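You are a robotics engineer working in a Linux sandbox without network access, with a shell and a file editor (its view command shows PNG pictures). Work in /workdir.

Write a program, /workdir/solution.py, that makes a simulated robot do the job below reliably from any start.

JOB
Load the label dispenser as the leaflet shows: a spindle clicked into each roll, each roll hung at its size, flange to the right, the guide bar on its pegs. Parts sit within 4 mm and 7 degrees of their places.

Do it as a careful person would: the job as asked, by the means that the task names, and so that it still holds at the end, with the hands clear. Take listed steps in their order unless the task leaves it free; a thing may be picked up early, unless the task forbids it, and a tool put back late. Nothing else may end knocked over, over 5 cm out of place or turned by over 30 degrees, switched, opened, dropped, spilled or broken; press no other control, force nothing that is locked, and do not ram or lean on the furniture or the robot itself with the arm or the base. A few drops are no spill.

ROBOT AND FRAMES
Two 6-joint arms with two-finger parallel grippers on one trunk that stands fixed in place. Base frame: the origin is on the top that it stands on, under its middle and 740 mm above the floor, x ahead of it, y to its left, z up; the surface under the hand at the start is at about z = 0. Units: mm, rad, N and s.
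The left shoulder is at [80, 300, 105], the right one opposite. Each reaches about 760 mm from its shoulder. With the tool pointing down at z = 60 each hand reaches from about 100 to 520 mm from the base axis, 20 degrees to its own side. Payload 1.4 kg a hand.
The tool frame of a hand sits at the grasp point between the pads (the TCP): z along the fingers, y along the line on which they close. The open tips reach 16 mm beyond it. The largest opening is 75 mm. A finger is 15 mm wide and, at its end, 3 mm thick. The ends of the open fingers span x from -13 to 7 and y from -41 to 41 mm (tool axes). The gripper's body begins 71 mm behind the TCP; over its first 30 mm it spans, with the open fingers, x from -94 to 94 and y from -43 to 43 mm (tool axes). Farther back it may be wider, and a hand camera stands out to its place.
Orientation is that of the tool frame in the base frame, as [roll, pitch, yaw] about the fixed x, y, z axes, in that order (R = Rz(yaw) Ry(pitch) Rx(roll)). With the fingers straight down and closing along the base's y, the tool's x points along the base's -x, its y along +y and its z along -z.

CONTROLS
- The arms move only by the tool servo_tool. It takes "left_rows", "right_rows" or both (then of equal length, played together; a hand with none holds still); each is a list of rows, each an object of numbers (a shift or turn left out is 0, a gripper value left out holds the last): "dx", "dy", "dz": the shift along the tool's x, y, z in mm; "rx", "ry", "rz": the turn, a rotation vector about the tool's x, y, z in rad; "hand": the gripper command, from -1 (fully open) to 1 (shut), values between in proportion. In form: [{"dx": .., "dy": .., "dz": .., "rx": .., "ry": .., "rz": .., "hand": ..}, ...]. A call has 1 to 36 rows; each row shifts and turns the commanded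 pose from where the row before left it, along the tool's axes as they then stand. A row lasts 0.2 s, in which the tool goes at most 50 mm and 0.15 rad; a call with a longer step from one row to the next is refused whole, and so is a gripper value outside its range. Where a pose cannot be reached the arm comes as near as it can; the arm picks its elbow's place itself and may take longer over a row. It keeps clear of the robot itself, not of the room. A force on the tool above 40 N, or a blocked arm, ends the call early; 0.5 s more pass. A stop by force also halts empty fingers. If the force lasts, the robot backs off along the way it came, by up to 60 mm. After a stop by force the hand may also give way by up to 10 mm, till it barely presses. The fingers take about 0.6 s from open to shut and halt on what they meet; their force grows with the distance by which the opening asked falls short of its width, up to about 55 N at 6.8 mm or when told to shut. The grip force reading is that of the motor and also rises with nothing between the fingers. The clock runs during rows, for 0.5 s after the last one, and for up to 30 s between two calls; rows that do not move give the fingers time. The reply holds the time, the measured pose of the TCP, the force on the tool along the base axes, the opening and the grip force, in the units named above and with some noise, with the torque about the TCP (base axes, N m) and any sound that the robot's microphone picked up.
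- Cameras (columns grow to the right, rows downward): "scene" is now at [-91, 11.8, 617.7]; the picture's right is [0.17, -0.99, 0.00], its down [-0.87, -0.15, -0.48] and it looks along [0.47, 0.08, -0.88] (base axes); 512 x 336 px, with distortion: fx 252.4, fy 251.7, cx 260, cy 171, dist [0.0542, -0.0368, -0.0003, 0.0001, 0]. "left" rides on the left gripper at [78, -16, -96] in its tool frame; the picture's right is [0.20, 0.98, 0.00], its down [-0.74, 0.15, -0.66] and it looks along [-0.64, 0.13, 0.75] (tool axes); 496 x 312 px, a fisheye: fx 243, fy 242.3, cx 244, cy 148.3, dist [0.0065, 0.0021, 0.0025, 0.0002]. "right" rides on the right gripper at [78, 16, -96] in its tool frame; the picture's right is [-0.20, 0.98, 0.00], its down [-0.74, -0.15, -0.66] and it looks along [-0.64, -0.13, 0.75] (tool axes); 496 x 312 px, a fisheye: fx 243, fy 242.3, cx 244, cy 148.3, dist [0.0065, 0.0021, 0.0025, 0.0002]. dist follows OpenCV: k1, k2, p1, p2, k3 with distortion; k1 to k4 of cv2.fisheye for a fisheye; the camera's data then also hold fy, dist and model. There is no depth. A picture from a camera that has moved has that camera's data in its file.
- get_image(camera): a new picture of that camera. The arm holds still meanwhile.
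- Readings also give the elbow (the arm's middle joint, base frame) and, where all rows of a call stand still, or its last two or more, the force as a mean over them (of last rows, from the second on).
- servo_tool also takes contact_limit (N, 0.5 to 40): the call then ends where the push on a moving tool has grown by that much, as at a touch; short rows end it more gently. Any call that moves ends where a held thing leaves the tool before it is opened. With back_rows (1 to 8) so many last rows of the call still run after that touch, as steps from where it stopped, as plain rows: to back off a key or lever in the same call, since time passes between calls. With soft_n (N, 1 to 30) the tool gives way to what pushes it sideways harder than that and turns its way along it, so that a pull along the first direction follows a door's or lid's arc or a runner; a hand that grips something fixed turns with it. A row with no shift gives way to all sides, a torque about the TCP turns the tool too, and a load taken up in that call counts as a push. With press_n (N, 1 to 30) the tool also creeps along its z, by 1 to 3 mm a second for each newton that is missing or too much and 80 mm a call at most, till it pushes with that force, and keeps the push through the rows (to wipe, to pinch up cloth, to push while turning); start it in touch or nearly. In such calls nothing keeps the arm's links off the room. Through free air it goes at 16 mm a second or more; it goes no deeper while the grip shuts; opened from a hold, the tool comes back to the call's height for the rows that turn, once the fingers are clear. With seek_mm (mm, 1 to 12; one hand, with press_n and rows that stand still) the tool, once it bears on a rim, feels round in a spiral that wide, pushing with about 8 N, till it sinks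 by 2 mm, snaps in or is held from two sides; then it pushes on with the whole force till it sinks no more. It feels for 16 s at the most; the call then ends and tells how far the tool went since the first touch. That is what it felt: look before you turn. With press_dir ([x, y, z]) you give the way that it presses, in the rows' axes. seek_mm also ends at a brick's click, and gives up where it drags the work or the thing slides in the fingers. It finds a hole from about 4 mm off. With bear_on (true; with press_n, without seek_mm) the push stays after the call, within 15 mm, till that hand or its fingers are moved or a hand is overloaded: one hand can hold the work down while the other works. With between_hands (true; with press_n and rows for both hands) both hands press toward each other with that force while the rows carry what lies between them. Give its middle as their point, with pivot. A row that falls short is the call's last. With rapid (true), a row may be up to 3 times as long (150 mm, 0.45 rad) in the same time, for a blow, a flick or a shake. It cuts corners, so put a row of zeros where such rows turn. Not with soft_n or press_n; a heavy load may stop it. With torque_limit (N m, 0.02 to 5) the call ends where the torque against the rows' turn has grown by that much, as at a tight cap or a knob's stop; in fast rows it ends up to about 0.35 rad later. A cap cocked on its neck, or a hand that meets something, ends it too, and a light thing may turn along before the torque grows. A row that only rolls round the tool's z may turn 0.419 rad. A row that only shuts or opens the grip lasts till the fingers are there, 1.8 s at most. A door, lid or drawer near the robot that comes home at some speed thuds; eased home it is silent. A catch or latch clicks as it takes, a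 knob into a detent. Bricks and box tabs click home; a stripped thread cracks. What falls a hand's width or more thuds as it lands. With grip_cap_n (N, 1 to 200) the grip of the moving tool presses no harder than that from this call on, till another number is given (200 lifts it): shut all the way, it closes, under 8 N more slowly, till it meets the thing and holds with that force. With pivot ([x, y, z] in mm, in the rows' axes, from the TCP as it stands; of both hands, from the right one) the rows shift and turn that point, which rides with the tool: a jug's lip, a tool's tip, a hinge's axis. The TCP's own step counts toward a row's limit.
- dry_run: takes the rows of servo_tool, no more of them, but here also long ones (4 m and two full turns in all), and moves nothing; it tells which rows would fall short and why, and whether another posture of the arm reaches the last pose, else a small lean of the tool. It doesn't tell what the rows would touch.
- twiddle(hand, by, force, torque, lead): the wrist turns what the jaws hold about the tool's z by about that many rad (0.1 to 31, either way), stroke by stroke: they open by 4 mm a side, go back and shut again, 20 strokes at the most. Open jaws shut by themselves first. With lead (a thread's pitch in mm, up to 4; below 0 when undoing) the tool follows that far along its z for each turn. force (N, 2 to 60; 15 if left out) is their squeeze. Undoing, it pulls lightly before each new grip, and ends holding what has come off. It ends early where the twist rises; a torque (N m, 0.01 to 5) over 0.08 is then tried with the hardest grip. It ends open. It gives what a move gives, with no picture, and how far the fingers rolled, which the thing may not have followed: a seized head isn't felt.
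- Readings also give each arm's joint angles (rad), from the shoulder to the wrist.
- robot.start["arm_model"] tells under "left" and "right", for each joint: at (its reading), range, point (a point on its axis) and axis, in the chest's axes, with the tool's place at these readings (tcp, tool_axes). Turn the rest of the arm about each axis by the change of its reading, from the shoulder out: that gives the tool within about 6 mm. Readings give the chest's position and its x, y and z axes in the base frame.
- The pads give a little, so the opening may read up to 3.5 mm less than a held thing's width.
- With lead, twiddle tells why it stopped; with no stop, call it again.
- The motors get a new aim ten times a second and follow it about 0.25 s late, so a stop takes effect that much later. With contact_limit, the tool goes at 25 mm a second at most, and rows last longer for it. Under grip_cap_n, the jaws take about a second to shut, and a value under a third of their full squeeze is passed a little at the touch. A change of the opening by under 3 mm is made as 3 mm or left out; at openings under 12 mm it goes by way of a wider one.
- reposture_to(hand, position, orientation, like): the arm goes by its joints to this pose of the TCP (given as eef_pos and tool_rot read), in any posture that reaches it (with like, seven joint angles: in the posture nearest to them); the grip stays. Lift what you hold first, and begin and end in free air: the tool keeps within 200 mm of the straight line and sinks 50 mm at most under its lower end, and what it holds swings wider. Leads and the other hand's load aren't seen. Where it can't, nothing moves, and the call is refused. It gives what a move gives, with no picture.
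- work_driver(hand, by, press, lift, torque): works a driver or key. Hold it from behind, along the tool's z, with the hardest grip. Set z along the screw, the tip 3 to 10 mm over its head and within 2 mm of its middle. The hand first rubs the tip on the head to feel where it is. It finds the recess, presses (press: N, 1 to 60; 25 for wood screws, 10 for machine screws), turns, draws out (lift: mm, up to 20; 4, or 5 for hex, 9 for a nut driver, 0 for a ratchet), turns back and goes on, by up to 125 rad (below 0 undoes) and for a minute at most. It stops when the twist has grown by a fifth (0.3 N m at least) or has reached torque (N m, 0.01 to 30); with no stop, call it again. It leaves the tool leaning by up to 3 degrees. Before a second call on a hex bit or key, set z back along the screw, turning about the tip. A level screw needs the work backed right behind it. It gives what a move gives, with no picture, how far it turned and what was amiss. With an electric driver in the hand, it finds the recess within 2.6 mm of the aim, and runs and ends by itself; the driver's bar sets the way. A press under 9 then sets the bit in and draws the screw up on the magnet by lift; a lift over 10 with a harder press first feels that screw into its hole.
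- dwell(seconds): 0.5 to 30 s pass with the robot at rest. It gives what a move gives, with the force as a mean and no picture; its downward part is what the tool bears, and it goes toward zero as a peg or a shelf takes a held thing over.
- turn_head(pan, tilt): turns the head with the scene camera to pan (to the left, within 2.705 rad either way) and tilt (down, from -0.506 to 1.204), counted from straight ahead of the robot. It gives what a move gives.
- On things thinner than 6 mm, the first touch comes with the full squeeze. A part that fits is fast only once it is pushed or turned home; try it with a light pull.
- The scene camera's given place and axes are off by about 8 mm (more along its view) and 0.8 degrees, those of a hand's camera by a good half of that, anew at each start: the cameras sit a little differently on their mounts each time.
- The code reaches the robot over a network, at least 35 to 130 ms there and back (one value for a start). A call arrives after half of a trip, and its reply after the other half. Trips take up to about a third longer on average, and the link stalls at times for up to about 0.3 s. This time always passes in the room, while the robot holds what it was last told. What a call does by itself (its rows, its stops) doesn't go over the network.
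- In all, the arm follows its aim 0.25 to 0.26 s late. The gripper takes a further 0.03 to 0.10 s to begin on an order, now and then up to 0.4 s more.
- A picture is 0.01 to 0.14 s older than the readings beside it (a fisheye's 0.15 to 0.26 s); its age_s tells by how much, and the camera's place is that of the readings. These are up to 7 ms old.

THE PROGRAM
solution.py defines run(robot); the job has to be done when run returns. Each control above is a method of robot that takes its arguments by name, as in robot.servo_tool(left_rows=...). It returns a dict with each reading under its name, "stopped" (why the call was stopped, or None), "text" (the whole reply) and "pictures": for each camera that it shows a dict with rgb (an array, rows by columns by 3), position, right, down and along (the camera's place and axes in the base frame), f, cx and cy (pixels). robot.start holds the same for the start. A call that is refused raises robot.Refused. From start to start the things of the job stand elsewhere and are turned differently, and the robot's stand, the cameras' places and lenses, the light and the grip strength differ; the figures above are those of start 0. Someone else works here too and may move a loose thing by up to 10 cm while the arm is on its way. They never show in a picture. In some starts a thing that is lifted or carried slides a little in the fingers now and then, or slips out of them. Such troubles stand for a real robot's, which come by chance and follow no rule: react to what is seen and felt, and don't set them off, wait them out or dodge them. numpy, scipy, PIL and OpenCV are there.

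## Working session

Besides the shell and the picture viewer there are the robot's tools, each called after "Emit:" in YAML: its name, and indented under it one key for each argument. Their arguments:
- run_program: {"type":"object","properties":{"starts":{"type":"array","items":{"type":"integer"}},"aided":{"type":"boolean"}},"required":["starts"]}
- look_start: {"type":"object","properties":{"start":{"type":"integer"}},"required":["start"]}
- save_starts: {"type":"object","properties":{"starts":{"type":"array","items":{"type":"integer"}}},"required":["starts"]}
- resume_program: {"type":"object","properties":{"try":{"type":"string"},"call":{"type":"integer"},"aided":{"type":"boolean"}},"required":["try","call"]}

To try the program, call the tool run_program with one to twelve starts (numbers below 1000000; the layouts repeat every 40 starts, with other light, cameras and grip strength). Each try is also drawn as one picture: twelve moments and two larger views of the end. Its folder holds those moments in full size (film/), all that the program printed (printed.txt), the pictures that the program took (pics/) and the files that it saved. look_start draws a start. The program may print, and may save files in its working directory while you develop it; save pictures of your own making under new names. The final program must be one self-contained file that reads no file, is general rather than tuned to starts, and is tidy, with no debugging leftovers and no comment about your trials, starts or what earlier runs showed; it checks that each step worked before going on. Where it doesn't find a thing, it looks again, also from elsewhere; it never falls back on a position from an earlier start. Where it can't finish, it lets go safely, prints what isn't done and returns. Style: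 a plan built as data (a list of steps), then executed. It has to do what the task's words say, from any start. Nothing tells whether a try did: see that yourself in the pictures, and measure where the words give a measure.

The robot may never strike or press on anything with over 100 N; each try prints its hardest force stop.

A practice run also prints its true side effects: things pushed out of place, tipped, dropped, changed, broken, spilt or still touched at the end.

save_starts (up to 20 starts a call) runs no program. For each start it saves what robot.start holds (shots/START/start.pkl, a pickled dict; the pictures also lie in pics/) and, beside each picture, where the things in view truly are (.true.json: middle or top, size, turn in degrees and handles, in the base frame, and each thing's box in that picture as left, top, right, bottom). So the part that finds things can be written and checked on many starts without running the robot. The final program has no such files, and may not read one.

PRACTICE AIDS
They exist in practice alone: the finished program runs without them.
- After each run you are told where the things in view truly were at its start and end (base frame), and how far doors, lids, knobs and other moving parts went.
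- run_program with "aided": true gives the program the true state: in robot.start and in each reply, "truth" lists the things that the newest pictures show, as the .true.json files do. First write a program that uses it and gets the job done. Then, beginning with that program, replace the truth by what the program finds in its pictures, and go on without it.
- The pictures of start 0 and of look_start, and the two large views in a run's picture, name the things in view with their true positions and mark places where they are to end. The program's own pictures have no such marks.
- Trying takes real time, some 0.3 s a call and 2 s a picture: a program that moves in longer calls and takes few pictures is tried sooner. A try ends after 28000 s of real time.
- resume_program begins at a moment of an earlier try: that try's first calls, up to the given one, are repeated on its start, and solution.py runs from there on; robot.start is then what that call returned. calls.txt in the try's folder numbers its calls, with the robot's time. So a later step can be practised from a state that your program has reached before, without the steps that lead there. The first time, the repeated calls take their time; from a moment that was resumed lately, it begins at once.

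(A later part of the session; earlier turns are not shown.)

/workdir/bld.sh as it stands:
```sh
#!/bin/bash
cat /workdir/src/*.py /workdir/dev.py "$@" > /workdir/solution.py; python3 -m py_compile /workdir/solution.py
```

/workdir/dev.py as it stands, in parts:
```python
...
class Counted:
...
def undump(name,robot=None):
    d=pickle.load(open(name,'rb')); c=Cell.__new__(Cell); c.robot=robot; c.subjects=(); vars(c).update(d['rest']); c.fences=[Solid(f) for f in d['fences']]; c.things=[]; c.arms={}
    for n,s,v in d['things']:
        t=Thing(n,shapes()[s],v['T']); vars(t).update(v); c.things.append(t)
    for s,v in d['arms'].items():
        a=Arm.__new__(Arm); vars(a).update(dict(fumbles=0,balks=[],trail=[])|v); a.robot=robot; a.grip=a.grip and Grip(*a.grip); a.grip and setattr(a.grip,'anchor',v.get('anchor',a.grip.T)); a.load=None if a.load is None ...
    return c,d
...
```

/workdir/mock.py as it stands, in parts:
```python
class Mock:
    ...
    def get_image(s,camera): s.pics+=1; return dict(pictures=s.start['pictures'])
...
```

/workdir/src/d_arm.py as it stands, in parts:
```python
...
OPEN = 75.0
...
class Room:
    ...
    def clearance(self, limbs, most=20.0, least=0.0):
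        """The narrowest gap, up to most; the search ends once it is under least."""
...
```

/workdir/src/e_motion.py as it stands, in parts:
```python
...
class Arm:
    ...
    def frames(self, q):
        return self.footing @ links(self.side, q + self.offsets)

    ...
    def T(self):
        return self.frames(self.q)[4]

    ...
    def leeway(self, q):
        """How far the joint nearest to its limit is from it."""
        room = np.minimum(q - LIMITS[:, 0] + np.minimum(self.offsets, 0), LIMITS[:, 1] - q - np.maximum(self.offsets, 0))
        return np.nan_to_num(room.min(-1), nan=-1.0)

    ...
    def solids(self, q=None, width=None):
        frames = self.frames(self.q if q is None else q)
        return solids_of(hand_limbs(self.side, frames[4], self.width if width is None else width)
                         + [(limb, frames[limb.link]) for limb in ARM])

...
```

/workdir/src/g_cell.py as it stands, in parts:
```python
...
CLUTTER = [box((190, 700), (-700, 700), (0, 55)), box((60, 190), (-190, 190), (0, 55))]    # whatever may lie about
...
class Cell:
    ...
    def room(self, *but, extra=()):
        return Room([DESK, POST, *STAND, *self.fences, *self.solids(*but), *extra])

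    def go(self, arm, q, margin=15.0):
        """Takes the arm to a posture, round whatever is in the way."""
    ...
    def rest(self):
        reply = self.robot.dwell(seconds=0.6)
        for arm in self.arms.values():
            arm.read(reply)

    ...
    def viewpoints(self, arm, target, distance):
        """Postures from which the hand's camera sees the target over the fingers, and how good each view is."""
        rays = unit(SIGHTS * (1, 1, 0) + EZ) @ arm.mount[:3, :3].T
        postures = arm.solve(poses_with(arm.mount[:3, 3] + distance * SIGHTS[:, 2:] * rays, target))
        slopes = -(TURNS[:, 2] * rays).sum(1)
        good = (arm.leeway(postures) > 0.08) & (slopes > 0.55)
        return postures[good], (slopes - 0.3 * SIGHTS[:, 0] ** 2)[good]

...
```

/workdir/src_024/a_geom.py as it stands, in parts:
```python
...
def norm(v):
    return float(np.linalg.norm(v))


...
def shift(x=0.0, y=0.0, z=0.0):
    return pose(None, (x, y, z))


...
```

Emit:
run_program:
  starts: [2,5,7,8,11,12,13,14]
  aided: true

```text
start 2: the program ran to its end; ended at 1477 s after 847 calls; force stops 0; side effects: none; picture: runs/026_start2/film.png
truly, at the start (base frame, mm): dispenser base middle [317.0, 125.0, 32.0], turned -88.0 degrees; label roll middle [347.0, 437.0, 10.0], turned 2.0 degrees; label roll middle [373.0, 295.0, 20.0], turned -87.0 degrees; label roll middle [265.0, 435.0, 10.0], turned 81.0 degrees; guide bar middle [139.0, 126.0, 6.0], turned -118.0 degrees; roll spindle middle [133.0, -78.0, 28.0], turned 98.0 degrees; roll spindle middle [212.0, -67.0, 28.0], turned 98.0 degrees; roll spindle middle [392.0, -63.0, 15.0], turned -49.0 degrees; cone dish middle [399.0, -305.0, 6.0], turned -90.0 degrees; cone holder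 middle [400.0, -222.0, 21.0], turned -90.0 degrees; cone dish middle [307.0, -305.0, 6.0], turned -90.0 degrees; cone holder middle [315.0, -222.0, 21.0], turned -90.0 degrees; loading block middle [294.0, 346.0, 9.0], turned -89.0 degrees; cone holder middle [230.0, -222.0, 21.0], turned -90.0 degrees; thread stand leaflet middle [584.0, -400.0, 133.0], turned -90.0 degrees; cone dish middle [215.0, -305.0, 6.0], turned -90.0 degrees
truly, at the end (base frame, mm): dispenser base middle [318.0, 125.0, 32.0], turned -88.0 degrees; label roll middle [328.0, 200.0, 52.0], turned 2.0 degrees; label roll middle [330.0, 128.0, 52.0], turned 2.0 degrees; label roll middle [333.0, 55.0, 52.0], turned 2.0 degrees; guide bar middle [221.0, 451.0, 6.0], turned 0.0 degrees; roll spindle middle [333.0, 54.0, 52.0], turned 2.0 degrees; roll spindle middle [330.0, 126.0, 52.0], turned 2.0 degrees; roll spindle middle [328.0, 198.0, 52.0], turned -178.0 degrees
hang roll M at its size: the white roll is not made out in the left hand
put the guide bar on its pegs: the guide bar stops 14 mm above its place
put the guide bar on its pegs: the guide bar stops 14 mm above its place
put the guide bar on its pegs: the guide bar stops 14 mm above its place
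put the guide bar on its pegs: the guide bar stops 14 mm above its place
put the guide bar on its pegs: the guide bar stops 14 mm above its place
Not done: put the guide bar on its pegs; check the work, with the hands clear

start 5: the program ran to its end; ended at 899 s after 494 calls; force stops 0; side effects: none; picture: runs/026_start5/film.png
truly, at the start (base frame, mm): dispenser base middle [245.0, -35.0, 32.0], turned -90.0 degrees; label roll middle [273.0, 243.0, 28.0], turned -88.0 degrees; label roll middle [374.0, 67.0, 10.0], turned -151.0 degrees; label roll middle [157.0, 269.0, 24.0], turned 100.0 degrees; guide bar middle [94.0, 59.0, 6.0], turned 99.0 degrees; roll spindle middle [316.0, -269.0, 15.0], turned 21.0 degrees; roll spindle middle [260.0, -200.0, 28.0], turned 90.0 degrees; roll spindle middle [340.0, -200.0, 28.0], turned 90.0 degrees; cone holder middle [350.0, -372.0, 21.0], turned -90.0 degrees; loading block middle [273.0, 243.0, 9.0], turned -88.0 degrees; cone holder middle [265.0, -372.0, 21.0], turned -90.0 degrees; spindle block middle [260.0, -200.0, 9.0], turned -90.0 degrees; cone dish middle [349.0, -455.0, 6.0], turned -90.0 degrees; cone dish middle [257.0, -455.0, 6.0], turned -90.0 degrees; cone holder middle [180.0, -372.0, 21.0], turned -90.0 degrees; label dispenser leaflet middle [529.0, 59.0, 133.0], turned -90.0 degrees
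truly, at the end (base frame, mm): dispenser base middle [245.0, -35.0, 32.0], turned -90.0 degrees; label roll middle [258.0, 40.0, 52.0], turned 0.0 degrees; label roll middle [257.0, -33.0, 52.0], turned 0.0 degrees; label roll middle [156.0, 270.0, 23.0], turned 101.0 degrees; guide bar middle [94.0, 59.0, 6.0], turned 99.0 degrees; roll spindle middle [257.0, -34.0, 52.0], turned 0.0 degrees; roll spindle middle [258.0, 38.0, 52.0], turned 0.0 degrees; roll spindle middle [356.0, -96.0, 15.0], turned -10.0 degrees
stand a spindle in roll L: the spindle stops 10 mm above its place
stand a spindle in roll L: the spindle stops 11 mm above its place
lay roll XL on the loading block: the right hand is held back
lay roll XL on the loading block: no grip serves to move the blue roll
lay roll XL on the loading block: no grip serves to move the blue roll
lay roll XL on the loading block: the right hand is held back
Not done: lay roll XL on the loading block; stand a spindle in roll XL; click the spindle into roll XL; hang roll XL at its size; put the guide bar on its pegs; check the work, with the hands clear

start 7: the program ran to its end; ended at 789 s after 461 calls; force stops 0; side effects: none; picture: runs/026_start7/film.png
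truly, at the start (base frame, mm): dispenser base middle [319.0, 30.0, 32.0], turned -80.0 degrees; label roll middle [251.0, 353.0, 10.0], turned 9.0 degrees; label roll middle [280.0, 244.0, 28.0], turned -40.0 degrees; label roll middle [178.0, 252.0, 28.0], turned 14.0 degrees; guide bar middle [169.0, 33.0, 6.0], turned -105.0 degrees; roll spindle middle [151.0, -183.0, 28.0], turned 101.0 degrees; roll spindle middle [229.0, -168.0, 28.0], turned 101.0 degrees; roll spindle middle [308.0, -153.0, 28.0], turned 101.0 degrees; cone holder middle [400.0, -322.0, 21.0], turned -90.0 degrees; cone holder middle [315.0, -322.0, 21.0], turned -90.0 degrees; cone dish middle [399.0, -405.0, 6.0], turned -90.0 degrees; loading block middle [258.0, 258.0, 9.0], turned -86.0 degrees; cone dish middle [307.0, -405.0, 6.0], turned -90.0 degrees; cone holder middle [230.0, -322.0, 21.0], turned -90.0 degrees; spindle block middle [229.0, -168.0, 9.0], turned -79.0 degrees; cone dish middle [215.0, -405.0, 6.0], turned -90.0 degrees
truly, at the end (base frame, mm): dispenser base middle [319.0, 30.0, 32.0], turned -80.0 degrees; label roll middle [319.0, 103.0, 52.0], turned -170.0 degrees; label roll middle [332.0, 35.0, 52.0], turned -170.0 degrees; label roll middle [344.0, -38.0, 52.0], turned -171.0 degrees; guide bar middle [292.0, 26.0, 21.0], turned -80.0 degrees; roll spindle middle [344.0, -40.0, 52.0], turned -171.0 degrees; roll spindle middle [332.0, 33.0, 52.0], turned 10.0 degrees; roll spindle middle [319.0, 102.0, 52.0], turned 10.0 degrees
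The dispenser is loaded.

start 8: the program ran to its end; ended at 943 s after 545 calls; force stops 0; side effects: none; picture: runs/026_start8/film.png
truly, at the start (base frame, mm): dispenser base middle [299.0, 48.0, 32.0], turned -89.0 degrees; label roll middle [353.0, 331.0, 10.0], turned -60.0 degrees; label roll middle [426.0, 222.0, 28.0], turned 59.0 degrees; label roll middle [246.0, 274.0, 28.0], turned -16.0 degrees; guide bar middle [137.0, 51.0, 6.0], turned -54.0 degrees; roll spindle middle [197.0, -153.0, 28.0], turned 81.0 degrees; roll spindle middle [276.0, -166.0, 28.0], turned 81.0 degrees; roll spindle middle [430.0, -28.0, 15.0], turned -36.0 degrees; cone holder middle [400.0, -322.0, 21.0], turned -90.0 degrees; cone holder middle [315.0, -322.0, 21.0], turned -90.0 degrees; loading block middle [341.0, 247.0, 9.0], turned -92.0 degrees; cone dish middle [399.0, -405.0, 6.0], turned -90.0 degrees; cone dish middle [307.0, -405.0, 6.0], turned -90.0 degrees; cone holder middle [230.0, -322.0, 21.0], turned -90.0 degrees; spindle block middle [276.0, -166.0, 9.0], turned -99.0 degrees; cone dish middle [215.0, -405.0, 6.0], turned -90.0 degrees
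truly, at the end (base frame, mm): dispenser base middle [299.0, 48.0, 32.0], turned -89.0 degrees; label roll middle [310.0, 123.0, 52.0], turned -179.0 degrees; label roll middle [311.0, 51.0, 52.0], turned 1.0 degrees; label roll middle [312.0, -21.0, 52.0], turned 1.0 degrees; guide bar middle [271.0, 48.0, 21.0], turned -89.0 degrees; roll spindle middle [311.0, 49.0, 52.0], turned -179.0 degrees; roll spindle middle [310.0, 121.0, 52.0], turned -179.0 degrees; roll spindle middle [312.0, -22.0, 52.0], turned -179.0 degrees
stand a spindle in roll M: the right arm was stopped: stopped in row 5 (right hand): the held thing left the tool; the commanded pose is now the measured one
lay roll L on the loading block: the black roll stops 4 mm above its place
The dispenser is loaded.

start 11: the program ran to its end; ended at 1007 s after 584 calls; force stops 0; side effects: none; picture: runs/026_start11/film.png
truly, at the start (base frame, mm): dispenser base middle [274.0, 23.0, 32.0], turned -96.0 degrees; label roll middle [363.0, 322.0, 24.0], turned -80.0 degrees; label roll middle [405.0, 218.0, 10.0], turned -73.0 degrees; label roll middle [210.0, 329.0, 22.0], turned 140.0 degrees; guide bar middle [107.0, 63.0, 6.0], turned 91.0 degrees; roll spindle middle [226.0, -147.0, 28.0], turned 89.0 degrees; roll spindle middle [379.0, -245.0, 15.0], turned -178.0 degrees; roll spindle middle [386.0, -149.0, 28.0], turned 89.0 degrees; cone holder middle [400.0, -322.0, 21.0], turned -90.0 degrees; cone holder middle [315.0, -322.0, 21.0], turned -90.0 degrees; loading block middle [300.0, 281.0, 9.0], turned -91.0 degrees; cone dish middle [399.0, -405.0, 6.0], turned -90.0 degrees; cone dish middle [307.0, -405.0, 6.0], turned -90.0 degrees; cone holder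 middle [230.0, -322.0, 21.0], turned -90.0 degrees; spindle block middle [306.0, -148.0, 9.0], turned -91.0 degrees; cone dish middle [215.0, -405.0, 6.0], turned -90.0 degrees
truly, at the end (base frame, mm): dispenser base middle [274.0, 23.0, 32.0], turned -96.0 degrees; label roll middle [295.0, 96.0, 52.0], turned -6.0 degrees; label roll middle [287.0, 24.0, 52.0], turned 174.0 degrees; label roll middle [280.0, -48.0, 52.0], turned 174.0 degrees; guide bar middle [247.0, 26.0, 21.0], turned 84.0 degrees; roll spindle middle [294.0, 94.0, 52.0], turned -6.0 degrees; roll spindle middle [280.0, -49.0, 52.0], turned -6.0 degrees; roll spindle middle [287.0, 23.0, 52.0], turned 174.0 degrees
put the guide bar on its pegs: the guide bar stops 15 mm above its place
The dispenser is loaded.

start 12: the program ran to its end; ended at 1117 s after 664 calls; force stops 0; side effects: none; picture: runs/026_start12/film.png
truly, at the start (base frame, mm): dispenser base middle [294.0, -43.0, 32.0], turned -89.0 degrees; label roll middle [311.0, 209.0, 19.0], turned 151.0 degrees; label roll middle [429.0, 234.0, 10.0], turned 24.0 degrees; label roll middle [222.0, 238.0, 10.0], turned 23.0 degrees; guide bar middle [170.0, -44.0, 6.0], turned -71.0 degrees; roll spindle middle [223.0, -263.0, 28.0], turned 86.0 degrees; roll spindle middle [303.0, -269.0, 28.0], turned 86.0 degrees; roll spindle middle [388.0, -41.0, 15.0], turned 148.0 degrees; spindle block middle [303.0, -269.0, 9.0], turned -94.0 degrees; cone holder middle [400.0, -422.0, 21.0], turned -90.0 degrees; cone holder middle [315.0, -422.0, 21.0], turned -90.0 degrees; loading block middle [302.0, 149.0, 9.0], turned -88.0 degrees; cone holder middle [230.0, -422.0, 21.0], turned -90.0 degrees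; cone dish middle [399.0, -505.0, 6.0], turned -90.0 degrees; cone dish middle [307.0, -505.0, 6.0], turned -90.0 degrees; label dispenser leaflet middle [546.0, -45.0, 133.0], turned -91.0 degrees
truly, at the end (base frame, mm): dispenser base middle [294.0, -43.0, 32.0], turned -89.0 degrees; label roll middle [305.0, 32.0, 52.0], turned -180.0 degrees; label roll middle [307.0, -41.0, 52.0], turned -179.0 degrees; label roll middle [308.0, -112.0, 52.0], turned 1.0 degrees; guide bar middle [266.0, -43.0, 21.0], turned -89.0 degrees; roll spindle middle [308.0, -113.0, 52.0], turned 1.0 degrees; roll spindle middle [307.0, -43.0, 52.0], turned 1.0 degrees; roll spindle middle [305.0, 30.0, 52.0], turned 1.0 degrees
hang roll M at its size: the white roll stops 36 mm above its place
lay roll XL on the loading block: the blue roll is not where it was
put the guide bar on its pegs: the guide bar stops 14 mm above its place
The dispenser is loaded.

start 13: the program ran to its end; ended at 881 s after 524 calls; force stops 0; side effects: none; picture: runs/026_start13/film.png
truly, at the start (base frame, mm): dispenser base middle [288.0, 50.0, 32.0], turned -90.0 degrees; label roll middle [319.0, 296.0, 28.0], turned -105.0 degrees; label roll middle [404.0, 168.0, 10.0], turned 162.0 degrees; label roll middle [240.0, 298.0, 28.0], turned 71.0 degrees; guide bar middle [110.0, 94.0, 6.0], turned -111.0 degrees; roll spindle middle [151.0, -117.0, 28.0], turned 89.0 degrees; roll spindle middle [378.0, -233.0, 15.0], turned -77.0 degrees; roll spindle middle [407.0, -113.0, 15.0], turned 10.0 degrees; cone holder middle [400.0, -322.0, 21.0], turned -90.0 degrees; loading block middle [319.0, 296.0, 9.0], turned -105.0 degrees; cone holder middle [315.0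, -322.0, 21.0], turned -90.0 degrees; cone dish middle [399.0, -405.0, 6.0], turned -90.0 degrees; cone dish middle [307.0, -405.0, 6.0], turned -90.0 degrees; cone holder middle [230.0, -322.0, 21.0], turned -90.0 degrees; cone dish middle [215.0, -405.0, 6.0], turned -90.0 degrees; spindle block middle [231.0, -118.0, 9.0], turned -91.0 degrees
truly, at the end (base frame, mm): dispenser base middle [288.0, 50.0, 32.0], turned -90.0 degrees; label roll middle [300.0, 125.0, 52.0], turned 0.0 degrees; label roll middle [300.0, 50.0, 52.0], turned 180.0 degrees; label roll middle [300.0, -20.0, 52.0], turned -180.0 degrees; guide bar middle [260.0, 49.0, 21.0], turned -90.0 degrees; roll spindle middle [300.0, 48.0, 52.0], turned -180.0 degrees; roll spindle middle [300.0, -21.0, 52.0], turned 0.0 degrees; roll spindle middle [300.0, 123.0, 52.0], turned 0.0 degrees
The dispenser is loaded.

start 14: the program ran to its end; ended at 1279 s after 736 calls; force stops 0; side effects: none; picture: runs/026_start14/film.png
truly, at the start (base frame, mm): dispenser base middle [276.0, -80.0, 32.0], turned -94.0 degrees; label roll middle [211.0, 113.0, 28.0], turned 175.0 degrees; label roll middle [387.0, 241.0, 10.0], turned 38.0 degrees; label roll middle [253.0, 236.0, 10.0], turned -45.0 degrees; guide bar middle [139.0, -58.0, 6.0], turned -112.0 degrees; roll spindle middle [196.0, -279.0, 28.0], turned 91.0 degrees; roll spindle middle [276.0, -278.0, 28.0], turned 91.0 degrees; roll spindle middle [418.0, -54.0, 15.0], turned 28.0 degrees; cone holder middle [400.0, -422.0, 21.0], turned -90.0 degrees; spindle block middle [276.0, -278.0, 9.0], turned -89.0 degrees; cone holder middle [315.0, -422.0, 21.0], turned -90.0 degrees; cone holder middle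 [230.0, -422.0, 21.0], turned -90.0 degrees; cone dish middle [399.0, -505.0, 6.0], turned -90.0 degrees; loading block middle [245.0, 136.0, 9.0], turned -85.0 degrees; cone dish middle [307.0, -505.0, 6.0], turned -90.0 degrees; cone dish middle [215.0, -505.0, 6.0], turned -90.0 degrees
truly, at the end (base frame, mm): dispenser base middle [276.0, -80.0, 32.0], turned -94.0 degrees; label roll middle [294.0, -7.0, 52.0], turned -4.0 degrees; label roll middle [289.0, -78.0, 52.0], turned 176.0 degrees; label roll middle [284.0, -150.0, 52.0], turned 177.0 degrees; guide bar middle [171.0, -108.0, 6.0], turned -95.0 degrees; roll spindle middle [284.0, -152.0, 52.0], turned -3.0 degrees; roll spindle middle [289.0, -80.0, 52.0], turned -4.0 degrees; roll spindle middle [294.0, -9.0, 52.0], turned 176.0 degrees
put the guide bar on its pegs: the guide bar stops 17 mm above its place
put the guide bar on its pegs: the guide bar stops 17 mm above its place
put the guide bar on its pegs: the guide bar stops 17 mm above its place
put the guide bar on its pegs: the guide bar stops 17 mm above its place
put the guide bar on its pegs: no grip serves to move the guide bar
put the guide bar on its pegs: no grip serves to move the guide bar
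Not done: put the guide bar on its pegs; check the work, with the hands clear
```

```bash
cd /workdir; for s in 2 14 11 12 7 8 13; do echo "### $s"; grep -v -e "^\[.*\] \(left\|right\|scene\) " -e " glide " -e "== put" -e "sight .* \(roll\|block\)" runs/026_start$s/trace.txt | awk '/guide bar take/{f=1} f' | awk '/circle/{c=1} /TROUBLE/{c=0;n++} n<2 && !(c&&/lower/) && !/circle [123]/' | cut -c1-120 | head -$([ $s = 2 -o $s = 14 ] && echo 30 || echo 19); done
```

```text
### 2
[845s c504 p504] guide bar take L w14z3t0x108 tilt0 c2.2
[850s c508 p508]   sight guide bar 0.89 [138.18 127.19   6.58] 0 err [-0.8  1.2  0.6] t0
[856s c512 p508]   shut left 13.3
[861s c516 p516]   in hand 0.88 [-1.32  2.26  1.79 -1.9  -0.15  0.34] err [-0.6  3.4 -1.5] t1
[861s c516 p516] guide bar put L w14z4t0x107 tilt2 c1.8
[865s c519 p519]   in hand 0.9 [-2.25  2.84  4.88 -2.23 -1.22  0.48] err [-0.7  3.5 -5.1] t2
[868s c522 p522]   in hand 0.86 [ 0.84  2.4  -1.66  0.27  0.4   0.61] err [-1.6 -0.2 -2.7] t16
[868s c522 p522]   sight dispenser 0.78 [328.79 124.46   0.66] 0 err [-0.8 -1.   0.6] t0
[873s c526 p526]   in hand 0.91 [-1.04  3.14  1.73 -2.25 -0.35  0.53] err [-2.1  4.9 -6. ] t0
[877s c529 p526]    lower [-0.28 -0.26  6.28] [0.7 0.5 2. ]
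[879s c530 p526]    lower [-0.3  -0.15  5.47] [1.2 0.2 7.8]
[880s c531 p526]    lower [-0.39 -0.83  4.99] [-0.3  2.2 12.9]
[904s c541 p526]    circle 4.5 [ 2.42 -1.65  5.16] [-4.2  0.6  6. ]
[934s c555 p526]    circle 4.5 [ 5.48 -2.95  5.31] [-4.1  0.1  3.7]
[940s c558 p526] TROUBLE the guide bar stops 14 mm above its place
[960s c568 p568]   sight dispenser 0.75 [326.09 127.19  -0.1 ] 0 err [-4.4  1.7 -0.1] t0
[960s c568 p568] guide bar put L w14z7t2x105 tilt3 c1.9
[971s c572 p572]   in hand 0.9 [-1.03  3.05  2.12 -2.13 -0.49  0.52] err [-2.2  2.4 -6.2] t2
[975s c575 p575]   in hand 0.85 [ 0.62  2.28 -1.58  0.11  0.5   0.49] err [-1.6 -0.2 -1.9] t16
[975s c575 p575]   sight dispenser 0.76 [328.46 124.48   0.74] 0 err [-2.1 -0.9  0.7] t0
[980s c579 p579]   in hand 0.91 [-1.11  2.96  1.88 -2.25 -0.4   0.43] err [-2.5  3.8 -5.8] t0
[995s c593 p579]    lower [-0.75  0.18  5.5 ] [-0.1 -0.4  0.8]
[996s c594 p579]    lower [-0.65 -0.09  5.08] [-1.2  0.6  7.8]
[997s c595 p579]    lower [-0.66 -0.12  4.76] [-1.3  1.1 11.2]
[1021s c605 p579]    circle 4.5 [ 2.45 -1.8   4.9 ] [-5.3  0.5  6.5]
[1051s c619 p579]    circle 4.5 [ 5.5  -2.92  4.71] [-4.   1.   4.2]
### 14
[753s c449 p449] guide bar take R w14z3t0x108 tilt0 c2.8
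[758s c453 p453]   sight guide bar 0.86 [137.13 -57.61   6.13] 0 err [-1.9  0.4  0.1] t0
[767s c459 p453]   shut right 13.4
[771s c463 p463]   in hand 0.82 [-1.54 -0.5   1.19  0.42 -0.42 -0.1 ] err [-0.4 -0.2 -0.2] t0
[771s c463 p463] guide bar put R w14z3t0x107 tilt1 c2.2
[775s c466 p466]   in hand 0.81 [-1.67 -0.48  0.94  0.19 -0.23 -0.11] err [-0.1 -0.8 -1.8] t1
[780s c469 p469]   in hand 0.82 [-0.88 -0.32 -0.14  0.06 -0.12 -0.16] err [ 0.  -2.   0.8] t16
[780s c469 p469]   sight dispenser 0.74 [290.29 -82.93   1.03] 0 err [ 1.7 -2.   1. ] t0
[787s c473 p473]   in hand 0.81 [-1.13 -0.4   0.19 -0.13 -0.22 -0.14] err [ 0.6 -1.1 -0.3] t0
[795s c480 p473]    lower [0.53 1.58 9.12] [2.  3.6 4.3]
[796s c481 p473]    lower [0.13 1.75 8.47] [3.1 5.3 7.5]
[797s c482 p473]    lower [1.3  0.86 7.91] [2.2 2.8 8.3]
[822s c492 p473]    circle 4.5 [ 2.17 -0.44  8.69] [-2.7 -2.1  2. ]
[852s c506 p473]    circle 4.5 [1.67 0.38 8.08] [-2.  -1.5  2.8]
[857s c509 p473] TROUBLE the guide bar stops 17 mm above its place
[874s c517 p517]   sight dispenser 0.76 [286.62 -80.05   0.25] 0 err [-1.8  0.8  0.3] t0
[874s c517 p517] guide bar put R w14z3t0x107 tilt0 c2.8
[886s c521 p521]   in hand 0.8 [-1.14 -0.42 -1.2   0.11  0.44 -0.13] err [-1.  -0.3 -3. ] t2
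[890s c524 p524]   in hand 0.83 [-1.23 -0.59 -1.18  0.47  0.56 -0.22] err [ 2.1 -2.1 -2. ] t17
[890s c524 p524]   sight dispenser 0.73 [290.1  -82.69   0.8 ] 0 err [ 1.6 -1.7  0.8] t0
[896s c528 p528]   in hand 0.79 [-1.07 -0.41 -1.97 -0.08  0.81 -0.11] err [ 0.6 -0.1 -1.6] t2
[910s c540 p528]    lower [0.54 1.74 8.9 ] [1.1 1.6 4.4]
[911s c541 p528]    lower [0.34 1.72 8.5 ] [1.7 4.9 8. ]
[912s c542 p528]    lower [1.7  0.83 7.92] [-1.2 -1.4  8.6]
[936s c552 p528]    circle 4.5 [ 2.56 -0.17  8.48] [-4.6 -3.5  2.8]
[967s c566 p528]    circle 4.5 [1.98 0.63 8.17] [-2.3 -2.   4.3]
### 11
[798s c473 p473] guide bar take L w14z3t0x108 tilt0 c2.3
[805s c477 p477]   sight guide bar 0.65 [184.1   99.54   5.9 ] 0 err [ 3.1  6.5 -0.1] t0
[805s c477 p477] guide bar take L w14z3t10x110 tilt10 c2.5
[813s c480 p480]   sight guide bar 0.89 [181.01  93.47   5.97] 0 err [ 0.   0.5 -0. ] t0
[813s c480 p480] guide bar take L w14z3t10x110 tilt10 c2.5
[815s c482 p482]   sight guide bar 0.9 [180.89  93.59   5.97] 0 err [-0.1  0.6 -0. ] t0
[822s c486 p482]   shut left 13.2
[827s c490 p490]   in hand 0.87 [-0.44  1.15  2.11 -1.63 -0.54  0.06] err [-0.7  1.8 -2.2] t0
[827s c490 p490] guide bar put L w14z5t11x110 tilt11 c1.8
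[830s c493 p493]   in hand 0.89 [-1.03  1.34  3.43 -1.76 -0.78  0.06] err [-1.9  0.2 -3.9] t2
[836s c496 p496]   in hand 0.88 [ 0.27  0.71  1.05  0.77 -0.3   0.49] err [ 0.7  0.8 -0.8] t49
[836s c496 p496]   sight dispenser 0.74 [287.54  23.85   0.85] 0 err [1.1 2.1 0.8] t0
[843s c500 p500]   in hand 0.89 [-1.15  1.34  3.48 -1.78 -0.79  0.04] err [-0.5  1.7 -3.6] t0
[851s c507 p500]    lower [-0.33 -0.    6.75] [0.9 0.4 1.3]
[852s c508 p500]    lower [ 0.55 -1.81  6.28] [-0.3  1.6  6.4]
[854s c509 p500]    lower [ 0.74 -1.99  5.9 ] [ 0.5  2.5 11.1]
[877s c519 p500]    circle 4.5 [ 4.05 -5.01  6.37] [-3.4  1.1  4.3]
[907s c533 p500]    circle 4.5 [ 5.29 -6.66  6.07] [-5.6  1.2  6.6]
[912s c536 p500] TROUBLE the guide bar stops 15 mm above its place
### 12
[901s c557 p557] guide bar take R w14z3t10x110 tilt10 c3.4
[907s c561 p561]   sight guide bar 0.9 [169.4  -46.37   5.78] 0 err [-0.6 -2.4 -0.2] t0
[913s c565 p561]   shut right 13.2
[919s c569 p569]   in hand 0.84 [ 0.25 -1.01  1.39 -0.3  -0.29 -0.43] err [-0.3 -1.8 -2.3] t0
[919s c569 p569] guide bar put R w14z4t10x110 tilt10 c2.1
[922s c572 p572]   in hand 0.87 [-1.49 -1.23  3.38  1.62 -0.73  0.17] err [-0.2 -3.8 -4.8] t1
[930s c575 p575]   in hand 0.89 [ 0.77 -0.72 -0.03  1.12  0.03  0.  ] err [-1.9  0.2 -0.2] t14
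[930s c575 p575]   sight dispenser 0.75 [305.32 -42.61   0.21] 0 err [-1.2  0.2  0.2] t0
[940s c579 p579]   in hand 0.88 [-1.03 -1.29  3.55  1.73 -0.97  0.08] err [-1.6 -2.5 -4.7] t1
[952s c590 p579]    lower [ 0.66 -0.97  5.93] [-1.3  1.6  1.8]
[953s c591 p579]    lower [0.47 1.23 5.37] [ 1.2 -2.4  8.5]
[954s c592 p579]    lower [0.97 0.03 4.98] [ 0.  -1.4 11.3]
[979s c602 p579]    circle 4.5 [3.38 4.08 5.68] [-4.8 -2.4  4.9]
[1012s c616 p579]    circle 4.5 [4.27 3.58 5.19] [-4.6 -0.3  3.1]
[1017s c619 p579] TROUBLE the guide bar stops 14 mm above its place
[1037s c629 p629]   sight dispenser 0.79 [305.25 -42.78  -0.23] 0 err [-1.2 -0.1 -0.2] t0
[1037s c629 p629] guide bar put R w14z5t11x109 tilt11 c1.7
[1050s c633 p633]   in hand 0.87 [-1.59 -0.72  4.11  1.54 -1.01  0.43] err [-1.5 -2.2 -5.5] t2
[1059s c636 p636]   in hand 0.9 [ 0.36 -0.29  1.05  1.32 -0.36  0.35] err [-0.3  0.1 -0. ] t15
### 7
[709s c420 p420] guide bar take L w14z6t-30x-110 tilt30 c3.0
[720s c424 p424]   sight guide bar 0.83 [167.71  32.72   5.13] 0 err [-1.3 -0.3 -0.9] t0
[727s c428 p424]   shut left 13.1
[732s c432 p432]   in hand 0.88 [-1.08  0.26 -0.41 -0.05 -0.32 -0.06] err [-0.3 -0.2 -0.9] t1
[732s c432 p432] guide bar put L w14z5t-30x-111 tilt30 c2.9
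[736s c435 p435]   in hand 0.92 [-1.2   0.43  0.17  0.05 -0.16 -0.16] err [ 0.8 -0.7 -1.1] t1
[736s c435 p435]   sight dispenser 0.81 [331.41  32.15   0.49] 0 err [0.2 0.2 0.5] t0
[739s c438 p438]   in hand 0.85 [-0.53  0.2  -0.43 -0.02 -0.06 -0.03] err [-0.4 -0.7 -0.8] t1
[739s c438 p438]   sight dispenser 0.78 [331.19  31.8    0.65] 0 err [ 0.  -0.2  0.7] t0
[747s c444 p438]    lower [0.7  0.05 5.31] [-3.2 -0.5 -0.1]
[748s c445 p438]    lower [ 0.36  0.12 -0.51] [0.6 0.1 2.1]
[751s c446 p438]    swept (0, np.float64(-0.2427828104446159)) [ 0.23 -0.59  7.86]
[753s c447 p438]    swept (1.6, np.float64(0.6699495550382486)) [-0.39 -0.2   7.73]
[758s c448 p438]    swept (-1.6, np.float64(-0.005500170349831613)) [1.15 0.81 7.78]
[761s c450 p438]    lower [-0.2  -0.29 -0.46] [0.3 0.8 2.3]
[766s c454 p454]   sight dispenser 0.76 [331.55  31.64   0.93] 0 err [ 0.4 -0.4  1. ] t0
[766s c454 p454]   sight guide bar 0.43 [292.35  25.41  20.47] 0 err [ 0.4 -0.6 -0.5] t0
[766s c454 p454] == check the work, with the hands clear
[782s c460 p460]   sight dispenser 0.69 [330.25  32.64   0.25] 0 err [-1.1  0.4  0.2] t0
### 8
[851s c492 p492] guide bar take L w14z3t0x108 tilt0 c2.9
[858s c496 p496]   sight guide bar 0.89 [134.59  52.39   5.83] 0 err [-2.4  1.4 -0.2] t0
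[864s c500 p496]   shut left 13.2
[868s c504 p504]   in hand 0.81 [-0.7  -0.07 -1.04 -0.96  0.44 -0.25] err [-2.8  1.1  1.4] t0
[868s c504 p504] guide bar put L w14z3t-0x108 tilt1 c4.2
[873s c507 p507]   in hand 0.87 [-0.61  0.23 -0.67 -1.64  0.37 -0.16] err [-1.1  1.1  0.3] t2
[878s c510 p510]   in hand 0.83 [ 0.34 -0.57 -2.18 -0.37  0.55 -0.39] err [-1.7  0.7  2. ] t35
[878s c510 p510]   sight dispenser 0.7 [309.01  49.24   0.73] 0 err [-2.4  1.1  0.8] t0
[886s c514 p514]   in hand 0.88 [-1.89  0.21  3.12 -1.77 -0.71 -0.18] err [-2.6 -1.5  3.7] t4
[899s c526 p514]    lower [-0.86 -0.92  5.12] [ 4.1 -6.1  0.4]
[900s c527 p514]    lower [-0.04 -1.35  1.43] [ 0.  -1.7  1.9]
[902s c528 p514]    lower [ 0.47 -0.61 -0.86] [0.3 0.1 1. ]
[906s c529 p514]    swept (0, np.float64(-0.04319702896413331)) [ 0.06 -0.16  4.77]
[908s c530 p514]    swept (1.6, np.float64(0.4144141433735456)) [ 0.92 -0.04  8.66]
[912s c531 p514]    swept (-1.6, np.float64(-0.6795133590109619)) [-1.78 -0.43  9.71]
[915s c533 p514]    lower [ 0.05 -0.54  4.54] [ 0.9 -3.1  3.3]
[916s c534 p514]    lower [-0.03 -0.4  -1.86] [ 0.6 -3.3  3.2]
[921s c538 p538]   sight guide bar 0.89 [269.21  49.88  20.6 ] 0 err [-1.8  1.9 -0.4] t0
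[921s c538 p538] == check the work, with the hands clear
### 13
[762s c454 p454] guide bar take L w14z5t-15x-34 tilt15 c3.9
[770s c458 p458]   sight guide bar 0.89 [107.91  92.14   5.02] 0 err [-2.1 -1.9 -1. ] t0
[777s c462 p458]   shut left 13.0
[782s c466 p466]   in hand 0.83 [ 0.92  0.31  0.49 -0.24 -0.   -0.27] err [-0.8 -2.2 -2. ] t0
[782s c466 p466] guide bar pass>R w14z6t-30x-110 c3.1
[791s c471 p471]   in hand 0.84 [ 1.3   0.1   0.74 -0.48  0.59 -0.09] err [ 4.4 -1.  -1.1] t50
[792s c473 p473]   pass 0.9 [-2.37  4.31  0.03 -0.38 -1.78 -0.22] [-1.78  4.46 -0.37  0.06 -2.16  0.2 ]
[799s c478 p473]   shut right 13.3
[803s c482 p482]   in hand 0.91 [-0.42 -0.44 -1.28 -0.15 -0.06  0.33] err [ 2.4  2.8 -1.7] t50
[807s c483 p482] guide bar put R w14z4t-30x-110 tilt30 c3.8
[811s c486 p486]   in hand 0.85 [ 1.   -0.5  -2.48 -0.04  0.23  0.35] err [ 0.4  1.6 -1.4] t2
[811s c486 p486]   sight dispenser 0.78 [299.97  48.88  -0.31] 0 err [-0.3 -1.2 -0.2] t0
[814s c489 p489]   in hand 0.75 [ 1.95  0.82  0.29 -0.31  1.4  -0.26] err [-1.8  3.3  2.5] t4
[814s c489 p489]   sight dispenser 0.76 [298.69  49.25   0.16] 1 err [-1.5 -0.9  0.3] t0
[826s c500 p489]    lower [1.21 1.57 7.05] [ 1.  -0.9  2.2]
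[828s c501 p489]    lower [1.41 3.32 3.53] [-0.9 -0.7  3.1]
[829s c502 p489]    lower [0.72 3.58 1.82] [-1.6 -2.4  3.2]
[830s c503 p489]    lower [1.89 2.19 1.15] [-1.1  0.1  2.1]
[833s c504 p489]    swept (0, np.float64(0.10145999020222303)) [ 1.23  2.85 10.89]
```

```bash
cd /workdir; cat r.py; cat > x2.py <<'E'
def run(robot):
    global LOG
    LOG=None
    c,d=undump('/workdir/runs/026_start14/shot_473.pkl',Counted(robot))
    c.rest(); a=c.arms['right']; l=c.arms['left']; l.aim=l.q
    print(a.q,a.T,a.leeway(a.q))
    robot.get_image(camera='right')
    P=(a.T@shift(0,0,16))[:3,3]
    postures,_=c.viewpoints(l,P,170); room=c.room(extra=a.solids()+CLUTTER); n=0
    eyes=np.array([(l.frames(q)[4]@l.mount)[:3,3] for q in postures])
    for want in ((-100,60,100),):
      for k in np.argsort(np.linalg.norm(eyes-P-want,axis=1)):
        if l.clearance(postures[k],room,OPEN,(),21,20)>20: c.go(l,postures[k]); r=robot.get_image(camera='left'); print(eyes[k]-P,[t for t in r['truth'] if 'bar' in t['name'] or 'disp' in t['name']]); break
    robot.get_image(camera='scene')
E
./bld.sh x2.py
```

```text
_trace=trace
def trace(*a):
    t=true('guide bar')
    _trace(*a,*([{k:v for k,v in t.items() if k in('centre','yaw','tilt')}] if t and str(a[0]).startswith('  ') and 'glide' not in str(a[0]) else []))
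def run(robot):
    global LOG,MOST_TROUBLES
    LOG=open('trace.txt','w'); MOST_TROUBLES=2
    r=Counted(robot); c,d=undump(f'/workdir/runs/{RUN}/cell_{CALL}.pkl',r); CLOCK['n']=CALL
    for a in c.arms.values(): a.read(robot.start)
    print([s.text for s in execute(c)])
```

Emit:
resume_program:
  try: "026_start14"
  call: 492
  aided: true

```text
start 14: the program ran to its end; ended at 823 s after 3 calls; force stops 0; side effects: reel bar is still touched; picture: runs/027_start14/film.png
truly, at the start (base frame, mm): dispenser base middle [276.0, -80.0, 32.0], turned -94.0 degrees; label roll middle [211.0, 113.0, 28.0], turned 175.0 degrees; label roll middle [387.0, 241.0, 10.0], turned 38.0 degrees; label roll middle [253.0, 236.0, 10.0], turned -45.0 degrees; guide bar middle [139.0, -58.0, 6.0], turned -112.0 degrees; roll spindle middle [196.0, -279.0, 28.0], turned 91.0 degrees; roll spindle middle [276.0, -278.0, 28.0], turned 91.0 degrees; roll spindle middle [418.0, -54.0, 15.0], turned 28.0 degrees; cone holder middle [400.0, -422.0, 21.0], turned -90.0 degrees; spindle block middle [276.0, -278.0, 9.0], turned -89.0 degrees; cone holder middle [315.0, -422.0, 21.0], turned -90.0 degrees; cone holder middle [230.0, -422.0, 21.0], turned -90.0 degrees; cone dish middle [399.0, -505.0, 6.0], turned -90.0 degrees; loading block middle [245.0, 136.0, 9.0], turned -85.0 degrees; cone dish middle [307.0, -505.0, 6.0], turned -90.0 degrees; cone dish middle [215.0, -505.0, 6.0], turned -90.0 degrees
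truly, at the end (base frame, mm): dispenser base middle [276.0, -80.0, 32.0], turned -94.0 degrees; label roll middle [294.0, -7.0, 52.0], turned -4.0 degrees; label roll middle [289.0, -78.0, 52.0], turned 176.0 degrees; label roll middle [284.0, -150.0, 52.0], turned 177.0 degrees; guide bar middle [252.0, -79.0, 41.0], turned -94.0 degrees; roll spindle middle [284.0, -152.0, 52.0], turned -3.0 degrees; roll spindle middle [289.0, -80.0, 52.0], turned -4.0 degrees; roll spindle middle [294.0, -9.0, 52.0], turned 176.0 degrees; loading block middle [245.0, 135.0, 9.0], turned -85.0 degrees; label dispenser leaflet middle [548.0, 20.0, 133.0], turned -89.0 degrees; spindle block middle [276.0, -278.0, 9.0], turned -89.0 degrees
[ 1.09  0.6   1.33  1.19  1.57 -0.37] [[ -0.07  -1.     0.02 259.85]
 [ -1.     0.07  -0.02  26.48]
 [  0.02  -0.02  -1.    50.22]
 [  0.     0.     0.     1.  ]] 0.30419334661963177
```

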